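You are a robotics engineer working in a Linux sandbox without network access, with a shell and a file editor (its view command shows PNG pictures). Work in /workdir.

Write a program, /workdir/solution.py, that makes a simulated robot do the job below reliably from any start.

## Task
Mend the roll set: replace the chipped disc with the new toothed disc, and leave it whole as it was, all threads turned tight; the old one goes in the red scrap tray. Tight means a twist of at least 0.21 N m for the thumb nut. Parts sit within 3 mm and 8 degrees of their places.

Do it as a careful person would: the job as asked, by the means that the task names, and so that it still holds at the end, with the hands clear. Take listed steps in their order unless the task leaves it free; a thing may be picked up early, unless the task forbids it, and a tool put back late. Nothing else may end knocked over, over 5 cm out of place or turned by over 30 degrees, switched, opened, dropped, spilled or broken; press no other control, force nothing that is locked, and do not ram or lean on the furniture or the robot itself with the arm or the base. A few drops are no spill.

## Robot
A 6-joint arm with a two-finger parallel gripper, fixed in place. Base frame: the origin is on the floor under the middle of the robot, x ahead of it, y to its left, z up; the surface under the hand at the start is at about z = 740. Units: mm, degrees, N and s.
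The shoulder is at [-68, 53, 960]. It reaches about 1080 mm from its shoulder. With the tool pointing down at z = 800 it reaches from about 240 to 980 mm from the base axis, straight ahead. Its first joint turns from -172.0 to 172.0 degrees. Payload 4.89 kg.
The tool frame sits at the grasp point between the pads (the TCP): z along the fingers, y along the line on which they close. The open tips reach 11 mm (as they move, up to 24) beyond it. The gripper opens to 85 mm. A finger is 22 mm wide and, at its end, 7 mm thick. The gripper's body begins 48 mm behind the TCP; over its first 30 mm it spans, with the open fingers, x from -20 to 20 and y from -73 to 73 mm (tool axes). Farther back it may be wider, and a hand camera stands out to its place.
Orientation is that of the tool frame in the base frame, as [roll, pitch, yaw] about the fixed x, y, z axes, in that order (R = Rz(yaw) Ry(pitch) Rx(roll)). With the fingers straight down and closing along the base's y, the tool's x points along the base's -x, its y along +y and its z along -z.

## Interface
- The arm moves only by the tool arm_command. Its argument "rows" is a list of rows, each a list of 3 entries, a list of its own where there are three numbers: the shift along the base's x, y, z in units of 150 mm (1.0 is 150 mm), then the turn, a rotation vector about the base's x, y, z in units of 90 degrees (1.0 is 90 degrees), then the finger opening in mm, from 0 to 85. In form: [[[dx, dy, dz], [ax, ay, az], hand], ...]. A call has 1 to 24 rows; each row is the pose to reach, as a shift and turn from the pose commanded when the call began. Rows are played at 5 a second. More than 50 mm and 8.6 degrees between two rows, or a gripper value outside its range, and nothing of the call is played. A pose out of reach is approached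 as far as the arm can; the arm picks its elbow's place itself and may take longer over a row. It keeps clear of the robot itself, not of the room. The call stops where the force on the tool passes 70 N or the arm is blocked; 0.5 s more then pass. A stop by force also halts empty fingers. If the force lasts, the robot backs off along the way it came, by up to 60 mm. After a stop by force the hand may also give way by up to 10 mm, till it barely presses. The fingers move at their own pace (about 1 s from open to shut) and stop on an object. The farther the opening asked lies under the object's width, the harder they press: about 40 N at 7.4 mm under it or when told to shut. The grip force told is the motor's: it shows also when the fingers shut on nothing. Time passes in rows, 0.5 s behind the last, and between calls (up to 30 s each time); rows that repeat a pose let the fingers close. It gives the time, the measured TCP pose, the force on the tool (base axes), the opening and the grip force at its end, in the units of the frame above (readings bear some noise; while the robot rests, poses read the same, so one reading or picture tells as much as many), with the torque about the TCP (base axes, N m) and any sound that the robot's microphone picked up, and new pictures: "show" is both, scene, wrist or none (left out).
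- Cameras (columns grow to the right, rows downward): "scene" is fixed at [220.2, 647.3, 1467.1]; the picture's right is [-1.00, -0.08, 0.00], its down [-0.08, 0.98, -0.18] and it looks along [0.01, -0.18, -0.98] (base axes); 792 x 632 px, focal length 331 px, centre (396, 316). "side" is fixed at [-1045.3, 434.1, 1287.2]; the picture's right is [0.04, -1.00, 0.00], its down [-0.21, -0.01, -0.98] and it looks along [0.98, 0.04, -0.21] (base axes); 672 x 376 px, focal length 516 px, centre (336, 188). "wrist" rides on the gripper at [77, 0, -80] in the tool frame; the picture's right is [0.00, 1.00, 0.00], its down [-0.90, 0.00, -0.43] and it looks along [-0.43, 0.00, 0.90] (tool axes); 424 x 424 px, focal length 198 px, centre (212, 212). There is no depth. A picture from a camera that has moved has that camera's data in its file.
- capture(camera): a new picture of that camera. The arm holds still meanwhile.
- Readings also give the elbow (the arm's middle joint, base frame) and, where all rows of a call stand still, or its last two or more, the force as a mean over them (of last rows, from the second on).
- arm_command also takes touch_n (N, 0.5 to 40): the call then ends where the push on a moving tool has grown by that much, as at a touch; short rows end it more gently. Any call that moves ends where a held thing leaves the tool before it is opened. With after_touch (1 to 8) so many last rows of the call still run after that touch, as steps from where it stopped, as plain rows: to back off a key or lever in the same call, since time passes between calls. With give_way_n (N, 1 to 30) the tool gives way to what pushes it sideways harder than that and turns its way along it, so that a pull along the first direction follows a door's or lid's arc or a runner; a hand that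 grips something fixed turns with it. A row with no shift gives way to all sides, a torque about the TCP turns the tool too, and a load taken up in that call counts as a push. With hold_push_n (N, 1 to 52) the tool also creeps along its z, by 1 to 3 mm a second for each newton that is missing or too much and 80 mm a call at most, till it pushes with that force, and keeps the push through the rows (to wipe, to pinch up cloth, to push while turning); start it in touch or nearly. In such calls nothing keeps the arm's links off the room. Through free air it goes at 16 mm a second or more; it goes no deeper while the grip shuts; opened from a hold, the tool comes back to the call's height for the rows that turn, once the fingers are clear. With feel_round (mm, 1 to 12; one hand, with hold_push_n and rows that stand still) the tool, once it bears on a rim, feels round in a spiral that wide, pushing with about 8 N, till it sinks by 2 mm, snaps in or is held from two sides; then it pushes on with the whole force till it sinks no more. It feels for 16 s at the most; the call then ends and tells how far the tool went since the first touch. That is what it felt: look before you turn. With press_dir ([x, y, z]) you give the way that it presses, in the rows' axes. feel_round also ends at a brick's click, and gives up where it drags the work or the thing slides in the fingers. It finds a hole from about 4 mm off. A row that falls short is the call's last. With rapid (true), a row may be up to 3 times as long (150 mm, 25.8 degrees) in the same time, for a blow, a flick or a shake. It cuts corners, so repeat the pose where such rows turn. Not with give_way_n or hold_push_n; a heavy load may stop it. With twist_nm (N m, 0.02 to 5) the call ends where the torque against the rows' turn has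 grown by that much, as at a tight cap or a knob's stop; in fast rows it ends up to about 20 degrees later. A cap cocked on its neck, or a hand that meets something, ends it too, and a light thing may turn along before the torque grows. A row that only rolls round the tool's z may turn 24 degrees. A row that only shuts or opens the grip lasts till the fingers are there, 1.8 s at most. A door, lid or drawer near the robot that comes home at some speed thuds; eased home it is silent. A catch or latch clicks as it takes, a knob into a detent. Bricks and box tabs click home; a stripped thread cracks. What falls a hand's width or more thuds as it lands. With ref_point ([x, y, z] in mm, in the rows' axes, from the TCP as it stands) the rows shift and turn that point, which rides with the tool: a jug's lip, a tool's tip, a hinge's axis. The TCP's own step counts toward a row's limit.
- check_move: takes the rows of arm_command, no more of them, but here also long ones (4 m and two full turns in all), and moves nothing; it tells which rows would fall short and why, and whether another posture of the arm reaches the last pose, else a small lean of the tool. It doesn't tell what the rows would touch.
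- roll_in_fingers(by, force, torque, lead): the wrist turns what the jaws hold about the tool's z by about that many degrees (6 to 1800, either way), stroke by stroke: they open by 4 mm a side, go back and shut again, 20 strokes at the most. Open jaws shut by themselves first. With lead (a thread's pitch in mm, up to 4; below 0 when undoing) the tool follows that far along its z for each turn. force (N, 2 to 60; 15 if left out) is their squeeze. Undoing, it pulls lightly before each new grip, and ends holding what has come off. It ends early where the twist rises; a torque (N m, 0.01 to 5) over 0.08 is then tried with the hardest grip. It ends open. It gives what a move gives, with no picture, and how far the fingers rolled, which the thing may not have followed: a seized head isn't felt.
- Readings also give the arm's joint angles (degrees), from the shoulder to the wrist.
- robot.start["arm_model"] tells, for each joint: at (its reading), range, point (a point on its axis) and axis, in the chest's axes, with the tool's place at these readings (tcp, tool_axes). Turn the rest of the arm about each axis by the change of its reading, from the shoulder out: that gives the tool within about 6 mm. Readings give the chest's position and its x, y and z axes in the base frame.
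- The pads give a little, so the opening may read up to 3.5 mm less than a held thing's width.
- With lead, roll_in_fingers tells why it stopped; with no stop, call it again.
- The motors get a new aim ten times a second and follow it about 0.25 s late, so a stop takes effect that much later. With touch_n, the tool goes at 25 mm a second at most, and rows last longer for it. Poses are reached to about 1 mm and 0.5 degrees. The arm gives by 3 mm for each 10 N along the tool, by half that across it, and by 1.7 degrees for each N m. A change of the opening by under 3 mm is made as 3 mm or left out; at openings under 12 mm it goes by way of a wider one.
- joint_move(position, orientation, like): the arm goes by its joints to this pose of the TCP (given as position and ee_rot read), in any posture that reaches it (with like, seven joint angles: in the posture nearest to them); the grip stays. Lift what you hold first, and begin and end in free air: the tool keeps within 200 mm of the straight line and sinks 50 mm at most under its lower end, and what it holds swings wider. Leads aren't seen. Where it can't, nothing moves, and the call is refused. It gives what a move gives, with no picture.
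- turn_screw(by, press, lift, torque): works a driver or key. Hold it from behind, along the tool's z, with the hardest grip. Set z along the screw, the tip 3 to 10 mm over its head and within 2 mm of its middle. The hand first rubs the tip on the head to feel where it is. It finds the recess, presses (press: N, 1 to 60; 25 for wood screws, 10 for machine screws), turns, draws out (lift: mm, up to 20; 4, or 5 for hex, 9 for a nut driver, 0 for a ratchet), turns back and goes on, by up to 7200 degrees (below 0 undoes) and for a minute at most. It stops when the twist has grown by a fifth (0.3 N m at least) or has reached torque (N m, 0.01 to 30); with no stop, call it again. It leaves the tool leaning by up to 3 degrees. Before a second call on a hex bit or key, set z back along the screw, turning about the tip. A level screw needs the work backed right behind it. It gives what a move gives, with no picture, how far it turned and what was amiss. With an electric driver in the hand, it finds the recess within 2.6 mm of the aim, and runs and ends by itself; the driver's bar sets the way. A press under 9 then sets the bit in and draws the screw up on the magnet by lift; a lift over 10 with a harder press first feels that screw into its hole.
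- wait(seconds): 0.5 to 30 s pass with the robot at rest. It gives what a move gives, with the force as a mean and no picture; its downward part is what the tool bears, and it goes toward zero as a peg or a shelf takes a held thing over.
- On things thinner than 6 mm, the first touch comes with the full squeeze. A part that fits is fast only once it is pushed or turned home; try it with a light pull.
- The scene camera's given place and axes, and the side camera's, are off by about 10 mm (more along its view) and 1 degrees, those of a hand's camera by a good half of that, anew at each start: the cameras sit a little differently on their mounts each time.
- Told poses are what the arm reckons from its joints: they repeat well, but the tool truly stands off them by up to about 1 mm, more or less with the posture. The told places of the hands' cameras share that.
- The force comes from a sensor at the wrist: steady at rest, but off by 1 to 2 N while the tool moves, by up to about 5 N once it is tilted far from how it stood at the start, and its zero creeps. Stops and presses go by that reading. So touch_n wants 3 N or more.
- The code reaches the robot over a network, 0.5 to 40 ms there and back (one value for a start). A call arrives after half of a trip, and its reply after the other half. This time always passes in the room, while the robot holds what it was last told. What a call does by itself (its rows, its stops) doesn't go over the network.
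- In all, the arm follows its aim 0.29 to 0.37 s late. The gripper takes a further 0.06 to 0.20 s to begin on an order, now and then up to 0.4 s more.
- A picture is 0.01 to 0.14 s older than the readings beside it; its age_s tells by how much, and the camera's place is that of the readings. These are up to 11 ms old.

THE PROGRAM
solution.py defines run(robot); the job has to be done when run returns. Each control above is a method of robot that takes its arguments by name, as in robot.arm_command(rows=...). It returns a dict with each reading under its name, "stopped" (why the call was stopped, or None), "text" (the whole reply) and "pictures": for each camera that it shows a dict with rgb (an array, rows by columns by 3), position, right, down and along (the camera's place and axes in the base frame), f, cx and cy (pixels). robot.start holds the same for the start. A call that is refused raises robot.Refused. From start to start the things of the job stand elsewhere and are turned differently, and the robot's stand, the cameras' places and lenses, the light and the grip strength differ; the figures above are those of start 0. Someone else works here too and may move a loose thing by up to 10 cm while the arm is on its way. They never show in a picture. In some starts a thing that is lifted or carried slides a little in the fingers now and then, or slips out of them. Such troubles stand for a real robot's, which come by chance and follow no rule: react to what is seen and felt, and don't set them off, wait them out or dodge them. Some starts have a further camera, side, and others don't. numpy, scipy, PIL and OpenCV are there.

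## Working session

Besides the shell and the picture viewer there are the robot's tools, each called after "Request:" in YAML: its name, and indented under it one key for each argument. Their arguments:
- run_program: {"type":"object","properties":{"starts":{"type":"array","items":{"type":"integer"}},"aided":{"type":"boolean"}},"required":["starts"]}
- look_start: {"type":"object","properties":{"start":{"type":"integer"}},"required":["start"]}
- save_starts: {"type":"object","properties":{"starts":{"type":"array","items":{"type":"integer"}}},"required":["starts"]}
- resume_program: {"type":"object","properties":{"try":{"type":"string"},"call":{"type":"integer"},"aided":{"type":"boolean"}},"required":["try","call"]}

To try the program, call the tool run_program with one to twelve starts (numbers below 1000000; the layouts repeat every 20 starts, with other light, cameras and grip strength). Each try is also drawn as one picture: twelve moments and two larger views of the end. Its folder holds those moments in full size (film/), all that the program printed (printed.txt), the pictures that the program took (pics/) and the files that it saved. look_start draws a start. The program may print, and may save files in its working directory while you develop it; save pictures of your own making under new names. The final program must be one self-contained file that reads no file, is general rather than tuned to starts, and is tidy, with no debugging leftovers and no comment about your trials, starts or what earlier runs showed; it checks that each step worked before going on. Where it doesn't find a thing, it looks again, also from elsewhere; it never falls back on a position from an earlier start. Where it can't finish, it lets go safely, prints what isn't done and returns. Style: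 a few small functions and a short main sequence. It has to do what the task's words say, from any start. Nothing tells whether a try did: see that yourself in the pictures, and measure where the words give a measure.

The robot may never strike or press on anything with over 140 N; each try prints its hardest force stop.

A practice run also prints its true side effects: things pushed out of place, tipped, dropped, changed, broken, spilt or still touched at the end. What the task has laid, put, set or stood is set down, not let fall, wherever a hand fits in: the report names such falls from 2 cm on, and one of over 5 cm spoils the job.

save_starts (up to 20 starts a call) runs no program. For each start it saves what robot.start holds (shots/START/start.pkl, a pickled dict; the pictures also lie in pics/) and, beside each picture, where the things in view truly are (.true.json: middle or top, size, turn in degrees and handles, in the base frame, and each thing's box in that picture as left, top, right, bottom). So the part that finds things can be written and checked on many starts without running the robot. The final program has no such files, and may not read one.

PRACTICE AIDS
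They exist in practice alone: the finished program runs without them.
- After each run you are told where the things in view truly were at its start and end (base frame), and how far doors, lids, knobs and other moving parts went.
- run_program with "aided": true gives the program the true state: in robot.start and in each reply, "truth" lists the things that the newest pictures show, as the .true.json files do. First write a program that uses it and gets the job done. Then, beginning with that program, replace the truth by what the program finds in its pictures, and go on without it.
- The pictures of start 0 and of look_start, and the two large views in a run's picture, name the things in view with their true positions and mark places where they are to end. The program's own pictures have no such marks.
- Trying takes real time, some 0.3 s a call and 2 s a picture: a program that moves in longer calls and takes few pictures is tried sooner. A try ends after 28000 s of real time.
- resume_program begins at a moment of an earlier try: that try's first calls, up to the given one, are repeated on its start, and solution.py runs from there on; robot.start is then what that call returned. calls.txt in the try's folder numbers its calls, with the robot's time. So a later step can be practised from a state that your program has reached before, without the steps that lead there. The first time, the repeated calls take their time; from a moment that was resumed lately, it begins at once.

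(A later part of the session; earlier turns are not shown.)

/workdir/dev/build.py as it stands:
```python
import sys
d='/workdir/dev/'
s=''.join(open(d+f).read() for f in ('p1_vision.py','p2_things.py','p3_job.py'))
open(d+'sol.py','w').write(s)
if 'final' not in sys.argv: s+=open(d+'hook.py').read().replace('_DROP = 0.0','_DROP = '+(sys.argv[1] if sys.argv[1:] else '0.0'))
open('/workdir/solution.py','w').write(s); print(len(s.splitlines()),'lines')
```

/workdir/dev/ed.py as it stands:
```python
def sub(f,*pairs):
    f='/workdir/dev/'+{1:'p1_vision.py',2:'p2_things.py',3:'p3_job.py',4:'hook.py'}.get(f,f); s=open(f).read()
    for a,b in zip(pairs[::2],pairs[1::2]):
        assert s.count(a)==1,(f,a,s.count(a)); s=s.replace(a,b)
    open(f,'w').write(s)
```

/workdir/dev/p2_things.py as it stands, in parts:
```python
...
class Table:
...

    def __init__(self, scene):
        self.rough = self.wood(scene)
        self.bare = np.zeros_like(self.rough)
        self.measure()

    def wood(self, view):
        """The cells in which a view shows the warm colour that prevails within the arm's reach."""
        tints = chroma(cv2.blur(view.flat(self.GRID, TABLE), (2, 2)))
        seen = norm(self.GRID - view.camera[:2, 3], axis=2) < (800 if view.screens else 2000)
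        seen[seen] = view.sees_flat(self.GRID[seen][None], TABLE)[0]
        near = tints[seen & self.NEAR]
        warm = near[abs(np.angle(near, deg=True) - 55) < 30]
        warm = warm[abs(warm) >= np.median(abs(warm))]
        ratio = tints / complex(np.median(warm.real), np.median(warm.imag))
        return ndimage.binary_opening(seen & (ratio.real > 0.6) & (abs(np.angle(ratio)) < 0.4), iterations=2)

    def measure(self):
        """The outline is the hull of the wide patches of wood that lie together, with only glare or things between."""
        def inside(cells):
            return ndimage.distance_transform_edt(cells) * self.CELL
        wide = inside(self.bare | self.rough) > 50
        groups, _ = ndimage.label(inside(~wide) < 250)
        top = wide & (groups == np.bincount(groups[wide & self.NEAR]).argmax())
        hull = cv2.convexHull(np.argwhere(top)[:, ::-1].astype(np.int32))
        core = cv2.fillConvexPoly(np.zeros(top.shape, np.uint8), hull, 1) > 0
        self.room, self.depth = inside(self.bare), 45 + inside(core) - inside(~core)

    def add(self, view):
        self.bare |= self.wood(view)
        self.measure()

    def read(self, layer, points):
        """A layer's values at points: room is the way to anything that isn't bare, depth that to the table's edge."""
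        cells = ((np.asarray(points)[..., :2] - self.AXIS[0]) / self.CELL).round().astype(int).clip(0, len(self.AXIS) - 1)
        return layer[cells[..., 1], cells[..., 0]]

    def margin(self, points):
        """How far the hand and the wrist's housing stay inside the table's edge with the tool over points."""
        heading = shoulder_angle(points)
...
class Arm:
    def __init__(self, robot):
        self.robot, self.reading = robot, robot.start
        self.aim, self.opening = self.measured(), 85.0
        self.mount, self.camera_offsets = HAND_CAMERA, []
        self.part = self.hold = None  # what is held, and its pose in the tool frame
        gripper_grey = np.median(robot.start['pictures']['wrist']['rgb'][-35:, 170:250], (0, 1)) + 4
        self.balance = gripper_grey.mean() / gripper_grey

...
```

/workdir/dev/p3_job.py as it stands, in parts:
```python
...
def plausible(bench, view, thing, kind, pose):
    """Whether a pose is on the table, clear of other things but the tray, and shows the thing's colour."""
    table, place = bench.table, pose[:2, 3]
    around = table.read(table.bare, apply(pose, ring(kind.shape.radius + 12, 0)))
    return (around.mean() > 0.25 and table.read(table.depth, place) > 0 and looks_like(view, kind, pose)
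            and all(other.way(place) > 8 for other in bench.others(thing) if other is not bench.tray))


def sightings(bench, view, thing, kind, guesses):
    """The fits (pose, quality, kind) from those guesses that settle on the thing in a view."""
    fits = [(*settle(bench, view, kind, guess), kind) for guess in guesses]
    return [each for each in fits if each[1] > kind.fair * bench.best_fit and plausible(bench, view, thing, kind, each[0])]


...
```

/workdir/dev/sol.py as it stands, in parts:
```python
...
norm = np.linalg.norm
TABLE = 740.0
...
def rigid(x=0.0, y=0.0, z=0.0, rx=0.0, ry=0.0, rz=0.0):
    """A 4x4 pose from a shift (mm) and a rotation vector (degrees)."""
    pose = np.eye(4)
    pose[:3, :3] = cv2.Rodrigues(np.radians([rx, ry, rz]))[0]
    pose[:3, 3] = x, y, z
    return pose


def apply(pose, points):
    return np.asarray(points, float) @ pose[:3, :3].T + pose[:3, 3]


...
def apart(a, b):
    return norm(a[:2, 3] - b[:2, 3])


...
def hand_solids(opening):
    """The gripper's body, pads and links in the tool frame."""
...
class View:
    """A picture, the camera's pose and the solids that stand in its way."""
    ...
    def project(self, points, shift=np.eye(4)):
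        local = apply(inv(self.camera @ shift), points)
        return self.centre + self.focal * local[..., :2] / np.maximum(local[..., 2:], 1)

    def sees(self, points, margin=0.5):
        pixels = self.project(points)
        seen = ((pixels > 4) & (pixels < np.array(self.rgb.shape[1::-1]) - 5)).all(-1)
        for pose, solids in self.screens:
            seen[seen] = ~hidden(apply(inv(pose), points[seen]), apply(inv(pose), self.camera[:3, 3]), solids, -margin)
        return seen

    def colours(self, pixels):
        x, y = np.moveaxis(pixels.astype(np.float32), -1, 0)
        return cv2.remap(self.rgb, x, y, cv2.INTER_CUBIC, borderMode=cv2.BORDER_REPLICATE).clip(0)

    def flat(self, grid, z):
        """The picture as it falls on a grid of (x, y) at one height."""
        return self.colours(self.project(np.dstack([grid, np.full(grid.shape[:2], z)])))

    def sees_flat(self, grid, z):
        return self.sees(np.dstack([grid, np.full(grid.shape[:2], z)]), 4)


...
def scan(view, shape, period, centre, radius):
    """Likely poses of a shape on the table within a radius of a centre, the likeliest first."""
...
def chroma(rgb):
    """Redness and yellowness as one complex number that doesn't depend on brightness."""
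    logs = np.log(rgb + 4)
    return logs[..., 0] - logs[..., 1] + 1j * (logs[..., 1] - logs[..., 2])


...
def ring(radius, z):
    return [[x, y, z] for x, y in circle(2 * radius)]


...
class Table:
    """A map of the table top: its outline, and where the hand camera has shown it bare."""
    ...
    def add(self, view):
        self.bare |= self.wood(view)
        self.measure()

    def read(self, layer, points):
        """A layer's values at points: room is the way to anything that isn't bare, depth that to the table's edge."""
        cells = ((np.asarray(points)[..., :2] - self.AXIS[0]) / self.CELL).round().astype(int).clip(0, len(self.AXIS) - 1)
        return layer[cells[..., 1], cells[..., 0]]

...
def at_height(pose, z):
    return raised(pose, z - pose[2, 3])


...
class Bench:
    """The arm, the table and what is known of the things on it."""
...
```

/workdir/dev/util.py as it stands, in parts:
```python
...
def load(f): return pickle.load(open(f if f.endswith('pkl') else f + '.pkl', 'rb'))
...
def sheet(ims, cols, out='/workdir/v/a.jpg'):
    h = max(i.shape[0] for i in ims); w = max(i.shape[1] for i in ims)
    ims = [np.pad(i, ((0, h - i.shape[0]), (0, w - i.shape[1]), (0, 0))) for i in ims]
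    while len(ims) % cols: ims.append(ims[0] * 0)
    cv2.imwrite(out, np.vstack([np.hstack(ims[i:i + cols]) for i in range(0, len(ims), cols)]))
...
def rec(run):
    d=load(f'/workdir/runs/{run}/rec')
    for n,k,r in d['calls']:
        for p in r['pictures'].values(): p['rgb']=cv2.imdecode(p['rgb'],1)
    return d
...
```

```bash
cd /workdir/dev; ls ../runs | tr '\n' ' '; du -sh ../runs; df -h /workdir | tail -1; cat > t37.py <<'E'
from util import *
import sol as G, types, glob, os
# cache of overviews of every start that has them
out={}
for f in sorted(glob.glob('/workdir/runs/*/rec.pkl')):
    run=f.split('/')[3]; s=int(run.split('start')[1].split('_')[0])
    d=load(f); C=d['calls']
    caps=[c[2] for c in C if c[0]=='capture' and 'mine' in c[2]]
    ov=[c[2] for c in C[:16] if c[0]=='capture' and 'mine' in c[2] and abs(c[2]['mine']['tool'][2,3]-1130)<2]
    if len(ov)<2 or 'scene' not in d['start']['pictures']: continue
    T=[t for c in C[:25] for t in c[2].get('truth',[]) if 'centre' in t]
    if not T and s in out: continue
    for r in ov:
        r['pictures']['wrist']['rgb']=cv2.imdecode(r['pictures']['wrist']['rgb'],1)
    out[s]=dict(run=run,start=d['start'],ov=ov,truth=T,mount=caps[-1]['mine']['mount'])
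pickle.dump(out,open('ov.pkl','wb')); print({s:(o['run'][:3],len(o['ov']),len(o['truth'])>0) for s,o in out.items()})
E
python3 t37.py
```

```text
002_start0 003_start2 004_start2 005_start2 006_start2 007_start2 008_start2 009_start21 009_start23 009_start26 009_start29 009_start30 009_start33 009_start34 009_start36 009_start37 009_start39 010_start2 011_start2 012_start2 012_start26 012_start33 013_start10 013_start11 013_start26 013_start4 014_start1 014_start12 014_start14 014_start26 014_start3 014_start5 014_start7 014_start8 015_start15 015_start16 015_start17 015_start18 015_start19 015_start20 015_start7 015_start9 016_start13 016_start27 017_start13 017_start27 018_start22 018_start24 018_start25 018_start28 018_start31 018_start32 018_start35 018_start38 018_start40 018_start6 019_start22 019_start28 019_start31 019_start6 1.8G	../runs
/dev/vda        252G  3.3G   78G   5% /
{2: ('012', 3, True), 26: ('014', 3, True), 33: ('012', 3, True), 10: ('013', 4, True), 11: ('013', 4, True), 4: ('013', 3, True), 1: ('014', 2, True), 12: ('014', 4, True), 14: ('014', 4, True), 3: ('014', 3, True), 5: ('014', 3, True), 7: ('015', 2, True), 8: ('014', 4, True), 15: ('015', 2, True), 16: ('015', 5, True), 17: ('015', 4, True), 18: ('015', 4, True), 19: ('015', 5, True), 20: ('015', 2, True), 9: ('015', 4, True), 13: ('017', 3, True), 27: ('017', 4, True), 22: ('019', 6, True), 24: ('018', 3, True), 25: ('018', 4, True), 28: ('019', 6, True), 31: ('019', 6, True), 32: ('018', 3, True), 35: ('018', 2, True), 38: ('018', 4, True), 40: ('018', 3, True), 6: ('019', 5, True)}
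```

```bash
cd /workdir/dev; cat > t38.py <<'E'
from util import *
import sol as G, types
O=load('ov.pkl')
def views(o,b):
    V=[]
    for r in o['ov']:
        m=r['mine']; v=G.View(r['pictures']['wrist'],b.arm.balance); v.tool=m['tool']; v.camera=v.tool@o['mount']; v.screens=[(v.tool,G.hand_solids(m['width']))]; V.append(v)
    return V
def truth(o):
    R={}
    for t in o['truth']:
        if t['name'] in('roll frame','scrap tray') or t['name']=='toothed disc' and t['centre'][2]<750:
            R.setdefault(t['name'],G.rigid(*t['centre'][:2],740,rz=t.get('turn',t.get('yaw',0))))
    return R
if __name__=='__main__':
  ims=[]
  for s,o in sorted(O.items()):
    b=G.Bench(types.SimpleNamespace(start=o['start'])); V=views(o,b)
    for v in V: b.table.add(v)
    R=truth(o); T=R.get('roll frame')
    if T is None: continue
    face=G.apply(T,G.FRAME_FACE); cols=np.vstack([v.colours(v.project(face[v.sees(face)])[None])[0] for v in V if v.sees(face).any()])
    fc=G.chroma(np.median(cols,0)); g=G.chroma(100/b.arm.balance)
    ar=[round(b.table.read(b.table.bare,G.apply(R[n],G.ring(k.shape.radius+12,0))).mean(),2) for n,k in(('roll frame',b.frame.kind),('scrap tray',G.TRAY),('toothed disc',G.DISC)) if n in R]
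    print(s,'grey',np.round(g,2),'frame bal',np.round(fc,2),'raw',np.round(fc+g,2),'around',[float(a) for a in ar])
E
python3 t38.py
```

```text
1 grey 0.06j frame bal (-0.1-0.05j) raw (-0.1+0.01j) around [1.0, 0.69, 1.0]
2 grey (0.07+0j) frame bal (-0.2-0.06j) raw (-0.12-0.06j) around [1.0, 0.39, 1.0]
3 grey (0.05+0.1j) frame bal (-0.15-0.13j) raw (-0.1-0.03j) around [0.83, 0.33, 0.72]
4 grey (0.05-0.03j) frame bal (-0.09-0.04j) raw (-0.04-0.07j) around [1.0, 1.0, 1.0]
5 grey 0.04j frame bal (-0.13-0.11j) raw (-0.13-0.08j) around [1.0, 0.81, 1.0]
6 grey (0.13+0.19j) frame bal (-0.04-0.03j) raw (0.08+0.16j) around [0.06, 0.06, 1.0]
7 grey (0.15+0.17j) frame bal (-0.16-0.17j) raw (-0.01+0j) around [0.78, 0.03, 0.64]
8 grey (0.06+0.11j) frame bal (-0.15-0.11j) raw (-0.09+0j) around [1.0, 0.69, 1.0]
9 grey (0.16+0.11j) frame bal (-0.15-0.11j) raw 0j around [0.33, 0.72, 1.0]
10 grey (0.15+0.13j) frame bal (-0.12-0.09j) raw (0.03+0.04j) around [1.0, 0.92, 1.0]
11 grey (0.04+0.09j) frame bal (-0.13-0.09j) raw (-0.09-0j) around [1.0, 0.67, 1.0]
12 grey (-0.03-0.06j) frame bal (-0.09-0.02j) raw (-0.12-0.08j) around [1.0, 1.0, 1.0]
13 grey (0.03+0.03j) frame bal (-0.07-0.06j) raw (-0.04-0.03j) around [0.94, 0.78, 1.0]
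14 grey (0.05+0j) frame bal (-0.1-0.06j) raw (-0.05-0.06j) around [1.0, 0.78, 1.0]
15 grey (0.14+0.06j) frame bal (-0.19-0.09j) raw (-0.05-0.03j) around [0.86, 0.03, 1.0]
16 grey (0.04+0.02j) frame bal (-0.08-0.04j) raw (-0.04-0.02j) around [0.75, 1.0, 1.0]
17 grey (-0.02+0.02j) frame bal (-0.1-0.12j) raw (-0.12-0.1j) around [0.97, 0.53, 1.0]
18 grey (-0.04+0j) frame bal (-0.13-0.1j) raw (-0.17-0.1j) around [1.0, 0.83, 1.0]
19 grey (0.04+0.07j) frame bal (-0.14-0.13j) raw (-0.1-0.06j) around [0.83, 0.97, 1.0]
20 grey (0.03+0j) frame bal (-0.13-0.09j) raw (-0.1-0.09j) around [0.86, 0.69, 1.0]
22 grey (0.09+0.06j) frame bal (-0.15-0.1j) raw (-0.06-0.04j) around [1.0, 0.72, 1.0]
24 grey 0.06j frame bal (-0.06-0.04j) raw (-0.06+0.01j) around [1.0, 1.0, 1.0]
25 grey (0.06+0.1j) frame bal (-0.16-0.12j) raw (-0.1-0.02j) around [1.0, 0.97, 1.0]
26 grey (0.02+0.05j) frame bal (-0.12-0.12j) raw (-0.09-0.07j) around [0.61, 0.47, 1.0]
27 grey (0.04+0j) frame bal (-0.12-0.04j) raw (-0.08-0.04j) around [1.0, 0.89, 1.0]
28 grey (0.04+0.07j) frame bal (-0.16-0.12j) raw (-0.12-0.06j) around [1.0, 0.97, 1.0]
31 grey (0.06+0.08j) frame bal (-0.12-0.08j) raw (-0.06+0.01j) around [1.0, 0.94, 0.97]
32 grey 0.03j frame bal (-0.07-0.07j) raw (-0.07-0.04j) around [1.0, 0.56, 1.0]
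33 grey (0.02+0j) frame bal (-0.07-0.05j) raw (-0.05-0.05j) around [1.0, 0.94, 1.0]
35 grey (0.06+0.07j) frame bal (-0.1-0.08j) raw (-0.04-0.01j) around [0.83, 0.03, 1.0]
38 grey -0.03j frame bal (-0.14-0.04j) raw (-0.14-0.07j) around [1.0, 0.97, 1.0]
40 grey (0.03+0.08j) frame bal (-0.09-0.11j) raw (-0.06-0.02j) around [0.72, 0.64, 1.0]
```

```bash
cd /workdir/dev; cat > t39.py <<'E'
from t38 import *
def mosaic(b,V):
    g=G.Table.GRID; acc=np.zeros(g.shape[:2]+(3,)); best=np.full(g.shape[:2],1e9)
    for v in V:
        seen=G.norm(g-v.camera[:2,3],axis=2)<800; seen[seen]=v.sees_flat(g[seen][None],740)[0]
        dist=np.where(seen,G.norm(g-v.camera[:2,3],axis=2),1e9); m=dist<best; acc[m]=v.flat(g,740)[m]; best[m]=dist[m]
    return acc
ims=[]
for s in map(int,sys.argv[1:]):
    o=O[s]
    if s==6: o['mount']=G.HAND_CAMERA
    b=G.Bench(types.SimpleNamespace(start=o['start'])); V=views(o,b)
    for v in V: b.table.add(v)
    im=mosaic(b,V).clip(0,255).astype('u1')[:,:,::-1]
    ys,xs=np.nonzero(b.table.depth>-40); sl=np.s_[ys.min():ys.max(),xs.min():xs.max()]
    im=np.ascontiguousarray(cv2.resize(im[sl],None,fx=2,fy=2,interpolation=cv2.INTER_NEAREST)); m=cv2.resize(b.table.bare[sl].astype('u1'),None,fx=2,fy=2,interpolation=cv2.INTER_NEAREST)
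    cs,_=cv2.findContours(m,cv2.RETR_LIST,cv2.CHAIN_APPROX_NONE); cv2.drawContours(im,cs,-1,(0,255,0),1)
    im=np.ascontiguousarray(im[::-1]); im=cv2.resize(im,None,fx=460/max(im.shape),fy=460/max(im.shape),interpolation=cv2.INTER_AREA); cv2.putText(im,str(s),(5,20),0,.7,(255,255,255),2); ims.append(im)
sheet(ims,4)
E
python3 t39.py 6 7 15 35 9 3 26 2
```

```text
(no output)
```

View /workdir/v/a.jpg

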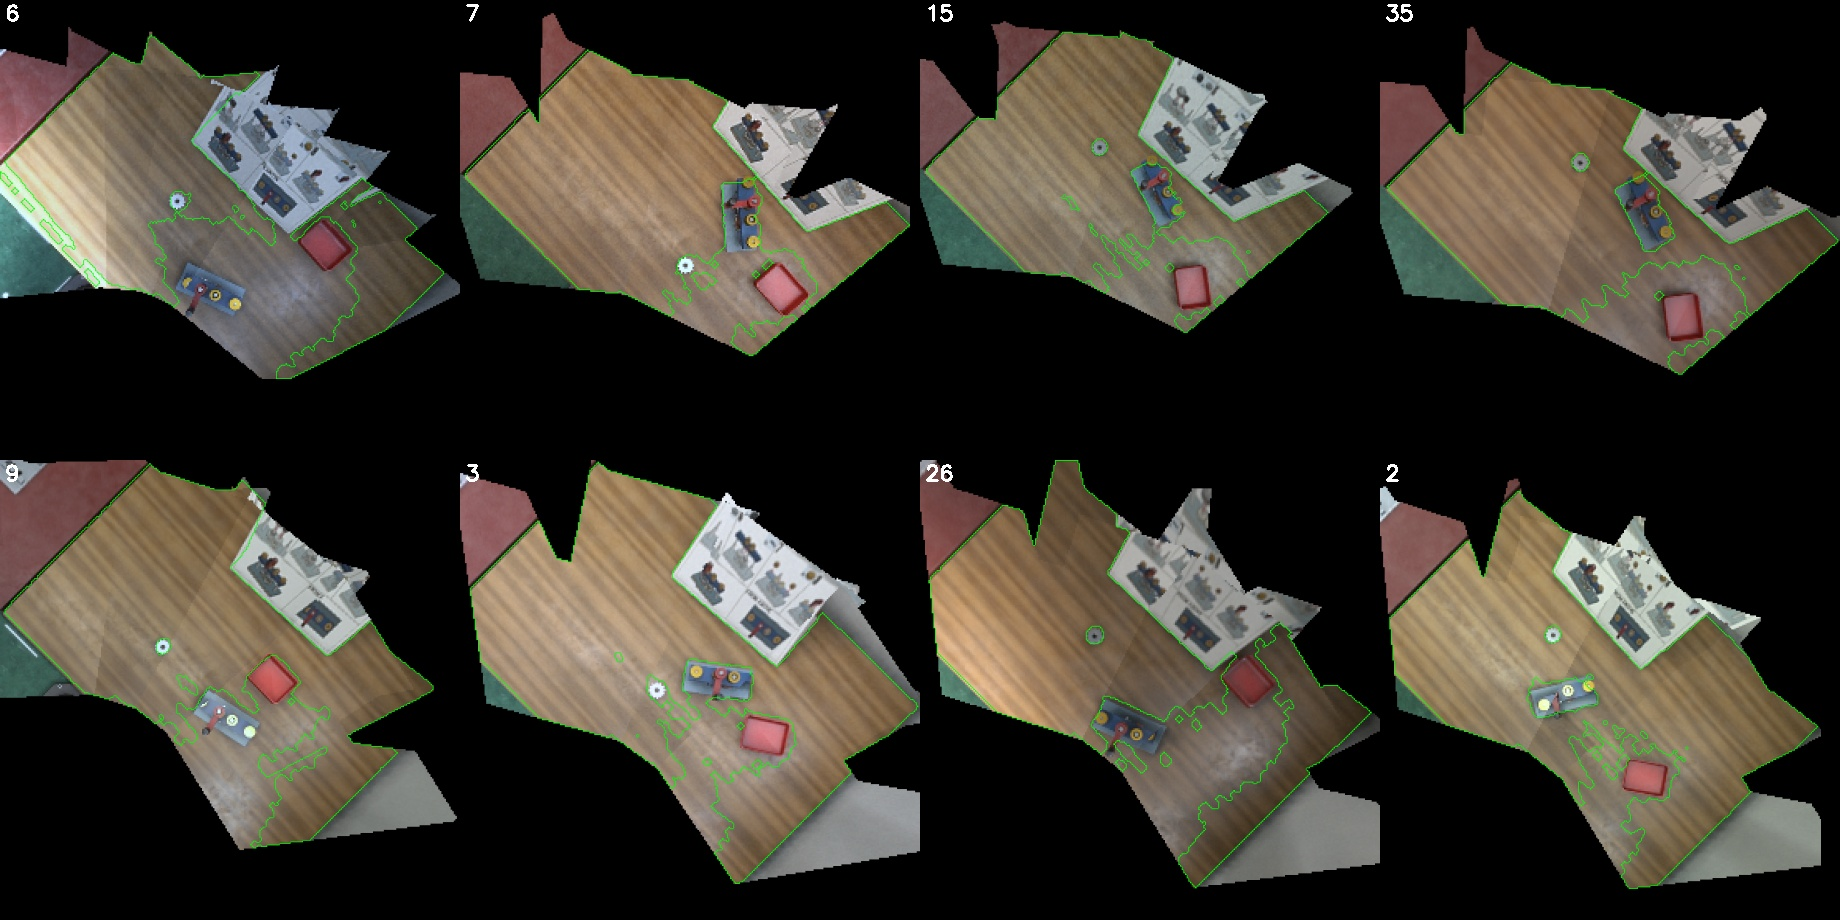

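```bash
cd /workdir/dev; cat > e.py <<'E'
from ed import sub
sub(2,'''        """The cells in which a view shows the warm colour that prevails within the arm's reach."""
        tints = chroma(cv2.blur(view.flat(self.GRID, TABLE), (2, 2)))
''','''        """The cells that show the warm colour which prevails in the arm's reach, and the glare that it fades into."""
        image = cv2.blur(view.flat(self.GRID, TABLE), (2, 2))
        tints = chroma(image)
''','''        return ndimage.binary_opening(seen & (ratio.real > 0.6) & (abs(np.angle(ratio)) < 0.4), iterations=2)
''','''        wood = ndimage.binary_opening(seen & (ratio.real > 0.6) & (abs(np.angle(ratio)) < 0.4), iterations=2)
        steps = ndimage.morphological_gradient(np.dstack([ratio.real, ratio.imag, np.log(image.mean(2) + 4)]), (3, 3, 1))
        smooth = ndimage.binary_opening(seen & (steps.max(2) < 0.25), iterations=2)
        return wood | ndimage.binary_propagation(wood & smooth, mask=smooth)
''')
E
python3 e.py; python3 build.py; python3 t39.py 6 7 15 35 9 3 26 2 16 40 20 19
```

```text
1224 lines
```

View /workdir/v/a.jpg

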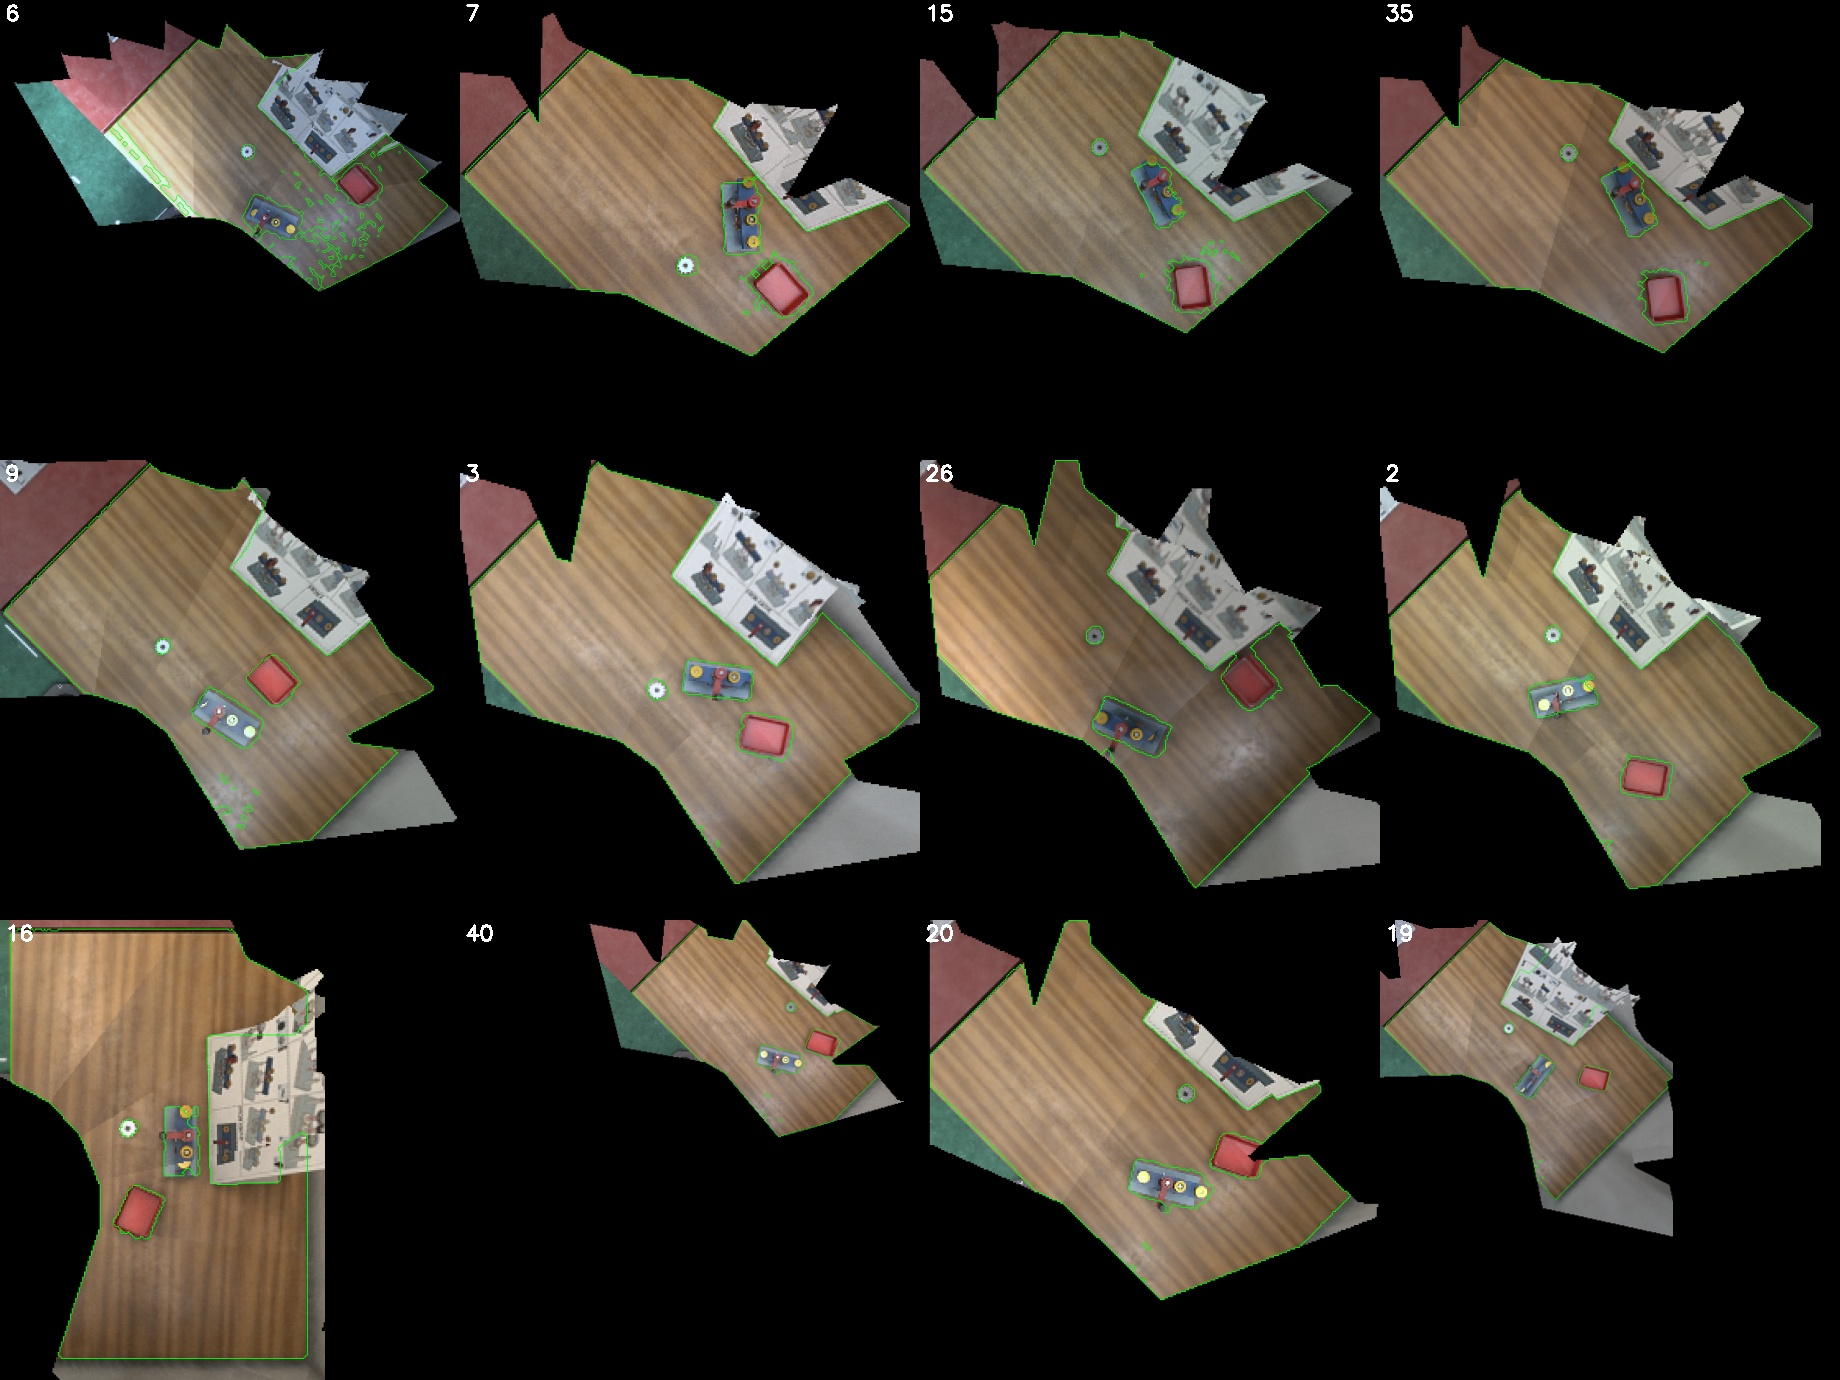

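```bash
cd /workdir/dev; cat > e.py <<'E'
from ed import sub
import re
s=open('p2_things.py').read()
a=s.index('    def __init__(self, scene):'); b=s.index('    def read(self, layer')
s=s[:a]+'''    def __init__(self, scene):
        self.wood, _ = self.classify(scene, 2000)
        self.bare = np.zeros_like(self.wood)
        self.measure()

    def classify(self, view, distance):
        """The cells that show the warm colour which prevails within the arm's reach, and those free of edges."""
        image = cv2.blur(view.flat(self.GRID, TABLE), (2, 2))
        tints = chroma(image)
        seen = norm(self.GRID - view.camera[:2, 3], axis=2) < distance
        seen[seen] = view.sees_flat(self.GRID[seen][None], TABLE)[0]
        near = tints[seen & self.NEAR]
        warm = near[abs(np.angle(near, deg=True) - 55) < 30]
        warm = warm[abs(warm) >= np.median(abs(warm))]
        ratio = tints / complex(np.median(warm.real), np.median(warm.imag))
        steps = ndimage.morphological_gradient(np.dstack([ratio.real, ratio.imag, np.log(image.mean(2) + 4)]), (3, 3, 1))
        masks = (ratio.real > 0.6) & (abs(np.angle(ratio)) < 0.4), steps.max(2) < 0.25
        return [ndimage.binary_opening(seen & mask, iterations=2) for mask in masks]

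    def measure(self):
        """The outline is the hull of the wide patches of wood that lie together, with only glare or things between."""
        def inside(cells):
            return ndimage.distance_transform_edt(cells) * self.CELL
        wide = inside(self.wood) > 50
        groups, _ = ndimage.label(inside(~wide) < 250)
        top = wide & (groups == np.bincount(groups[wide & self.NEAR]).argmax())
        hull = cv2.convexHull(np.argwhere(top)[:, ::-1].astype(np.int32))
        core = cv2.fillConvexPoly(np.zeros(top.shape, np.uint8), hull, 1) > 0
        self.room, self.depth = inside(self.bare), 45 + inside(core) - inside(~core)

    def add(self, view):
        """Bare is the wood, and the glare into which it fades without an edge."""
        wood, smooth = self.classify(view, 800)
        self.wood |= wood
        self.bare |= ndimage.binary_closing(wood | ndimage.binary_propagation(wood & smooth, mask=smooth), iterations=3)
        self.measure()

'''+s[b:]
open('p2_things.py','w').write(s)
E
python3 e.py; python3 build.py; python3 t39.py 6 40 19 22 31 28 1 4 5 8 10 11 12 13 14 17 18 24 25 27 32 33 38 15; python3 -c "
import cv2; i=cv2.imread('/workdir/v/a.jpg'); print(i.shape); cv2.imwrite('/workdir/v/a.jpg',cv2.resize(i,None,fx=.72,fy=.72,interpolation=cv2.INTER_AREA))"
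```

```text
1226 lines
(2760, 1840, 3)
```

View /workdir/v/a.jpg

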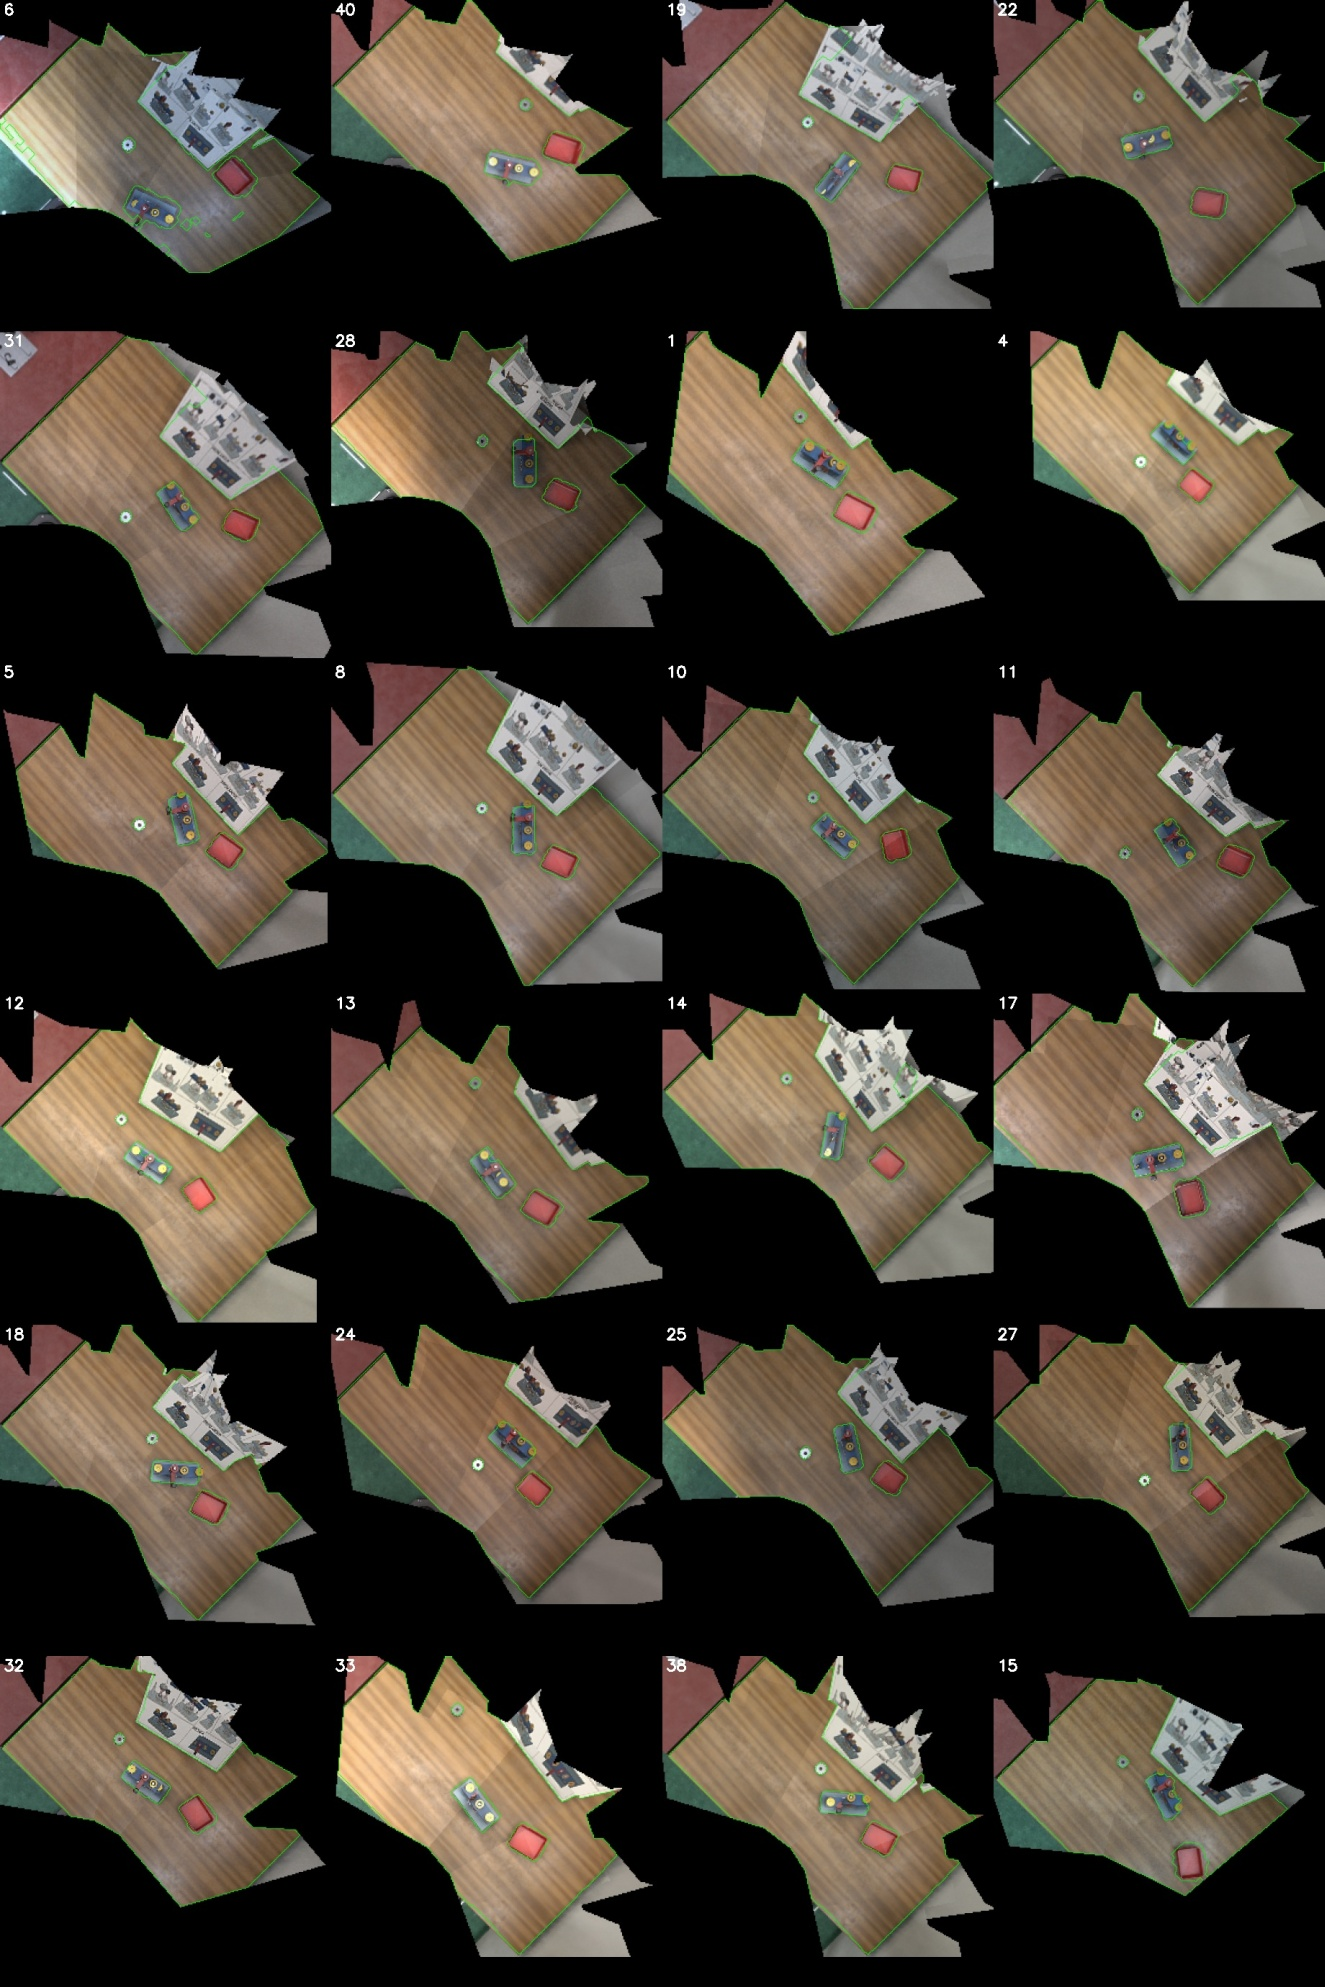

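```bash
cd /workdir/dev; cat > t40.py <<'E'
from t38 import *
import time
S=sorted(O)[int(sys.argv[1])::2]
for s in S:
    o=O[s]
    if s==6: o['mount']=G.HAND_CAMERA
    b=G.Bench(types.SimpleNamespace(start=o['start'])); V=views(o,b); R=truth(o); line=[]
    for v in V: b.table.add(v); v.camera=v.tool@G.HAND_CAMERA
    for th,n in((b.frame,'roll frame'),(b.tray,'scrap tray'),(b.new,'toothed disc')):
        k=th.kind; F=[]
        for v in V:
            g=G.scan(v,k.shape,k.period,v.tool[:2,3],550)
            F+=G.sightings(b,v,th,k,[p for p in g if G.plausible(b,v,th,k,p)][:6])
        t=[f for f in F if G.apart(f[0],R[n])<20]; f=[f for f in F if G.apart(f[0],R[n])>=20]
        line.append('%s %.2f/%.2f'%(n[:5],max([x[1] for x in t]+[0]),max([x[1] for x in f]+[0])))
        if t: th.pose=G.at_height(max(t,key=G.quality_of)[0],740)
        if th is b.frame and s!=6:
            b.calibrated=True
            for v in V: v.camera=v.tool@o['mount']
    print(s,*line,flush=True)
E
(OMP_NUM_THREADS=1 python3 t40.py 0 > /tmp/a0 & OMP_NUM_THREADS=1 python3 t40.py 1 > /tmp/a1; wait); sort -n /tmp/a0 /tmp/a1; grep -h "= calibrate" ../runs/01[3-9]*/log.txt | sed 's/.*best//' | sort -n | tr '\n' ' '
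```

```text
Still running in the background as job /tmp/bash_jobs.1000/e759c10b4092 (pid 6735).
```

```bash
cat /tmp/bash_jobs.1000/e759c10b4092/stdout /tmp/bash_jobs.1000/e759c10b4092/stderr /tmp/bash_jobs.1000/e759c10b4092/rc; sort -n /tmp/a0 /tmp/a1
```

```text
1 roll  0.76/0.30 scrap 0.71/0.32 tooth 0.69/0.00
2 roll  0.77/0.36 scrap 0.66/0.41 tooth 0.85/0.00
3 roll  0.77/0.38 scrap 0.66/0.39 tooth 0.82/0.00
4 roll  0.59/0.00 scrap 0.61/0.33 tooth 0.65/0.00
5 roll  0.83/0.40 scrap 0.76/0.44 tooth 0.92/0.34
6 roll  0.83/0.49 scrap 0.63/0.58 tooth 0.92/0.40
7 roll  0.79/0.35 scrap 0.69/0.38 tooth 0.95/0.00
8 roll  0.80/0.38 scrap 0.80/0.44 tooth 0.88/0.00
9 roll  0.80/0.44 scrap 0.69/0.30 tooth 0.89/0.00
10 roll  0.75/0.41 scrap 0.79/0.42 tooth 0.87/0.00
11 roll  0.76/0.41 scrap 0.80/0.59 tooth 0.91/0.36
12 roll  0.80/0.48 scrap 0.79/0.40 tooth 0.86/0.00
13 roll  0.68/0.37 scrap 0.61/0.31 tooth 0.45/0.00
14 roll  0.77/0.33 scrap 0.70/0.41 tooth 0.83/0.42
15 roll  0.66/0.27 scrap 0.50/0.00 tooth 0.77/0.00
16 roll  0.79/0.44 scrap 0.68/0.30 tooth 0.92/0.35
17 roll  0.80/0.39 scrap 0.77/0.52 tooth 0.85/0.50
18 roll  0.85/0.44 scrap 0.79/0.33 tooth 0.92/0.34
19 roll  0.69/0.38 scrap 0.64/0.31 tooth 0.86/0.00
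20 roll  0.81/0.48 scrap 0.70/0.33 tooth 0.85/0.00
22 roll  0.68/0.33 scrap 0.67/0.00 tooth 0.75/0.00
24 roll  0.77/0.33 scrap 0.73/0.41 tooth 0.94/0.00
25 roll  0.79/0.49 scrap 0.76/0.35 tooth 0.95/0.00
26 roll  0.64/0.32 scrap 0.41/0.32 tooth 0.57/0.00
27 roll  0.81/0.50 scrap 0.75/0.45 tooth 0.93/0.35
28 roll  0.76/0.50 scrap 0.80/0.43 tooth 0.85/0.36
31 roll  0.70/0.31 scrap 0.62/0.47 tooth 0.90/0.00
32 roll  0.83/0.47 scrap 0.82/0.00 tooth 0.90/0.42
33 roll  0.81/0.44 scrap 0.73/0.44 tooth 0.64/0.00
35 roll  0.68/0.30 scrap 0.59/0.00 tooth 0.79/0.00
38 roll  0.81/0.36 scrap 0.67/0.35 tooth 0.85/0.00
40 roll  0.71/0.37 scrap 0.60/0.35 tooth 0.63/0.00
 0.22  0.56  0.62  0.66  0.66  0.66  0.68  0.68  0.69  0.69  0.69  0.70  0.70  0.72  0.73  0.73  0.73  0.74  0.75  0.75  0.76  0.76  0.76  0.77  0.77  0.77  0.78  0.78  0.78  0.79  0.80  0.81 0
1 roll  0.76/0.30 scrap 0.71/0.32 tooth 0.69/0.00
2 roll  0.77/0.36 scrap 0.66/0.41 tooth 0.85/0.00
3 roll  0.77/0.38 scrap 0.66/0.39 tooth 0.82/0.00
4 roll  0.59/0.00 scrap 0.61/0.33 tooth 0.65/0.00
5 roll  0.83/0.40 scrap 0.76/0.44 tooth 0.92/0.34
6 roll  0.83/0.49 scrap 0.63/0.58 tooth 0.92/0.40
7 roll  0.79/0.35 scrap 0.69/0.38 tooth 0.95/0.00
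8 roll  0.80/0.38 scrap 0.80/0.44 tooth 0.88/0.00
9 roll  0.80/0.44 scrap 0.69/0.30 tooth 0.89/0.00
10 roll  0.75/0.41 scrap 0.79/0.42 tooth 0.87/0.00
11 roll  0.76/0.41 scrap 0.80/0.59 tooth 0.91/0.36
12 roll  0.80/0.48 scrap 0.79/0.40 tooth 0.86/0.00
13 roll  0.68/0.37 scrap 0.61/0.31 tooth 0.45/0.00
14 roll  0.77/0.33 scrap 0.70/0.41 tooth 0.83/0.42
15 roll  0.66/0.27 scrap 0.50/0.00 tooth 0.77/0.00
16 roll  0.79/0.44 scrap 0.68/0.30 tooth 0.92/0.35
17 roll  0.80/0.39 scrap 0.77/0.52 tooth 0.85/0.50
18 roll  0.85/0.44 scrap 0.79/0.33 tooth 0.92/0.34
19 roll  0.69/0.38 scrap 0.64/0.31 tooth 0.86/0.00
20 roll  0.81/0.48 scrap 0.70/0.33 tooth 0.85/0.00
22 roll  0.68/0.33 scrap 0.67/0.00 tooth 0.75/0.00
24 roll  0.77/0.33 scrap 0.73/0.41 tooth 0.94/0.00
25 roll  0.79/0.49 scrap 0.76/0.35 tooth 0.95/0.00
26 roll  0.64/0.32 scrap 0.41/0.32 tooth 0.57/0.00
27 roll  0.81/0.50 scrap 0.75/0.45 tooth 0.93/0.35
28 roll  0.76/0.50 scrap 0.80/0.43 tooth 0.85/0.36
31 roll  0.70/0.31 scrap 0.62/0.47 tooth 0.90/0.00
32 roll  0.83/0.47 scrap 0.82/0.00 tooth 0.90/0.42
33 roll  0.81/0.44 scrap 0.73/0.44 tooth 0.64/0.00
35 roll  0.68/0.30 scrap 0.59/0.00 tooth 0.79/0.00
38 roll  0.81/0.36 scrap 0.67/0.35 tooth 0.85/0.00
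40 roll  0.71/0.37 scrap 0.60/0.35 tooth 0.63/0.00
```

```bash
cd /workdir/dev; cat > t41.py <<'E'
from t38 import *
for s in map(int,sys.argv[1:]):
    o=O[s]
    if s==6: o['mount']=G.HAND_CAMERA
    b=G.Bench(types.SimpleNamespace(start=o['start'])); V=views(o,b); R=truth(o); b.calibrated=s!=6
    for v in V: b.table.add(v)
    b.frame.pose=R['roll frame']
    th=b.tray; k=th.kind; F=[]
    for v in V:
        g=G.scan(v,k.shape,k.period,v.tool[:2,3],550)
        for p,q,_ in G.sightings(b,v,th,k,[p for p in g if G.plausible(b,v,th,k,p)][:6]):
            face=G.apply(p,k.face); seen=v.sees(face); rgb=np.median(v.colours(v.project(face[seen])[None])[0],0)
            F.append((round(q,2),round(G.apart(p,R['scrap tray'])),float(round(seen.mean(),1)),complex(np.round(G.chroma(rgb),2)),float(round(v.sees(G.apply(p,k.shape.points)).mean(),1))))
    print(s,*[f'q{q} d{d} seen{se}/{al} {c.real:.2f},{c.imag:.2f} |' for q,d,se,c,al in sorted(F,key=lambda f:-f[0])[:7]],flush=True)
E
timeout 500 python3 t41.py 6 11 17 26 31
```

```text
6 q0.63 d11 seen1.0/1.0 0.60,-0.17 | q0.58 d82 seen0.3/0.4 0.60,-0.19 | q0.44 d9 seen1.0/1.0 0.66,-0.15 | q0.44 d46 seen1.0/1.0 0.60,-0.16 | q0.44 d65 seen1.0/0.9 0.63,-0.14 | q0.43 d25 seen1.0/1.0 0.59,-0.15 | q0.41 d38 seen0.6/0.5 0.60,0.07 |
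11 q0.8 d2 seen1.0/1.0 0.77,-0.03 | q0.7 d3 seen0.8/0.8 0.55,-0.07 | q0.59 d21 seen0.6/0.5 0.83,-0.02 | q0.44 d34 seen0.8/0.6 0.77,0.10 | q0.43 d18 seen0.8/0.8 0.57,-0.04 | q0.34 d1004 seen0.7/0.7 0.48,0.02 | q0.33 d1002 seen0.8/0.7 0.48,0.01 |
17 q0.77 d0 seen1.0/1.0 0.69,-0.05 | q0.66 d2 seen1.0/0.8 0.37,-0.07 | q0.64 d1 seen1.0/1.0 0.44,-0.04 | q0.52 d19 seen1.0/0.9 0.39,-0.06 | q0.52 d398 seen1.0/1.0 0.04,0.01 | q0.48 d258 seen1.0/1.0 0.03,0.02 | q0.48 d394 seen1.0/1.0 0.04,0.01 |
26 q0.41 d11 seen1.0/1.0 0.71,0.01 | q0.38 d15 seen0.6/0.5 0.35,-0.01 | q0.36 d14 seen0.8/0.6 0.41,-0.04 | q0.35 d12 seen1.0/1.0 0.52,-0.03 | q0.31 d15 seen1.0/0.9 0.45,-0.06 | q0.29 d29 seen1.0/1.0 0.42,-0.02 |
31 q0.62 d1 seen1.0/1.0 0.63,-0.05 | q0.59 d1 seen1.0/1.0 0.80,-0.02 | q0.58 d1 seen1.0/0.9 0.63,-0.07 | q0.47 d541 seen0.4/0.5 0.03,-0.02 | q0.42 d21 seen1.0/1.0 0.79,-0.04 | q0.36 d502 seen0.4/0.5 0.02,-0.01 | q0.33 d19 seen1.0/0.9 0.77,-0.05 |
```

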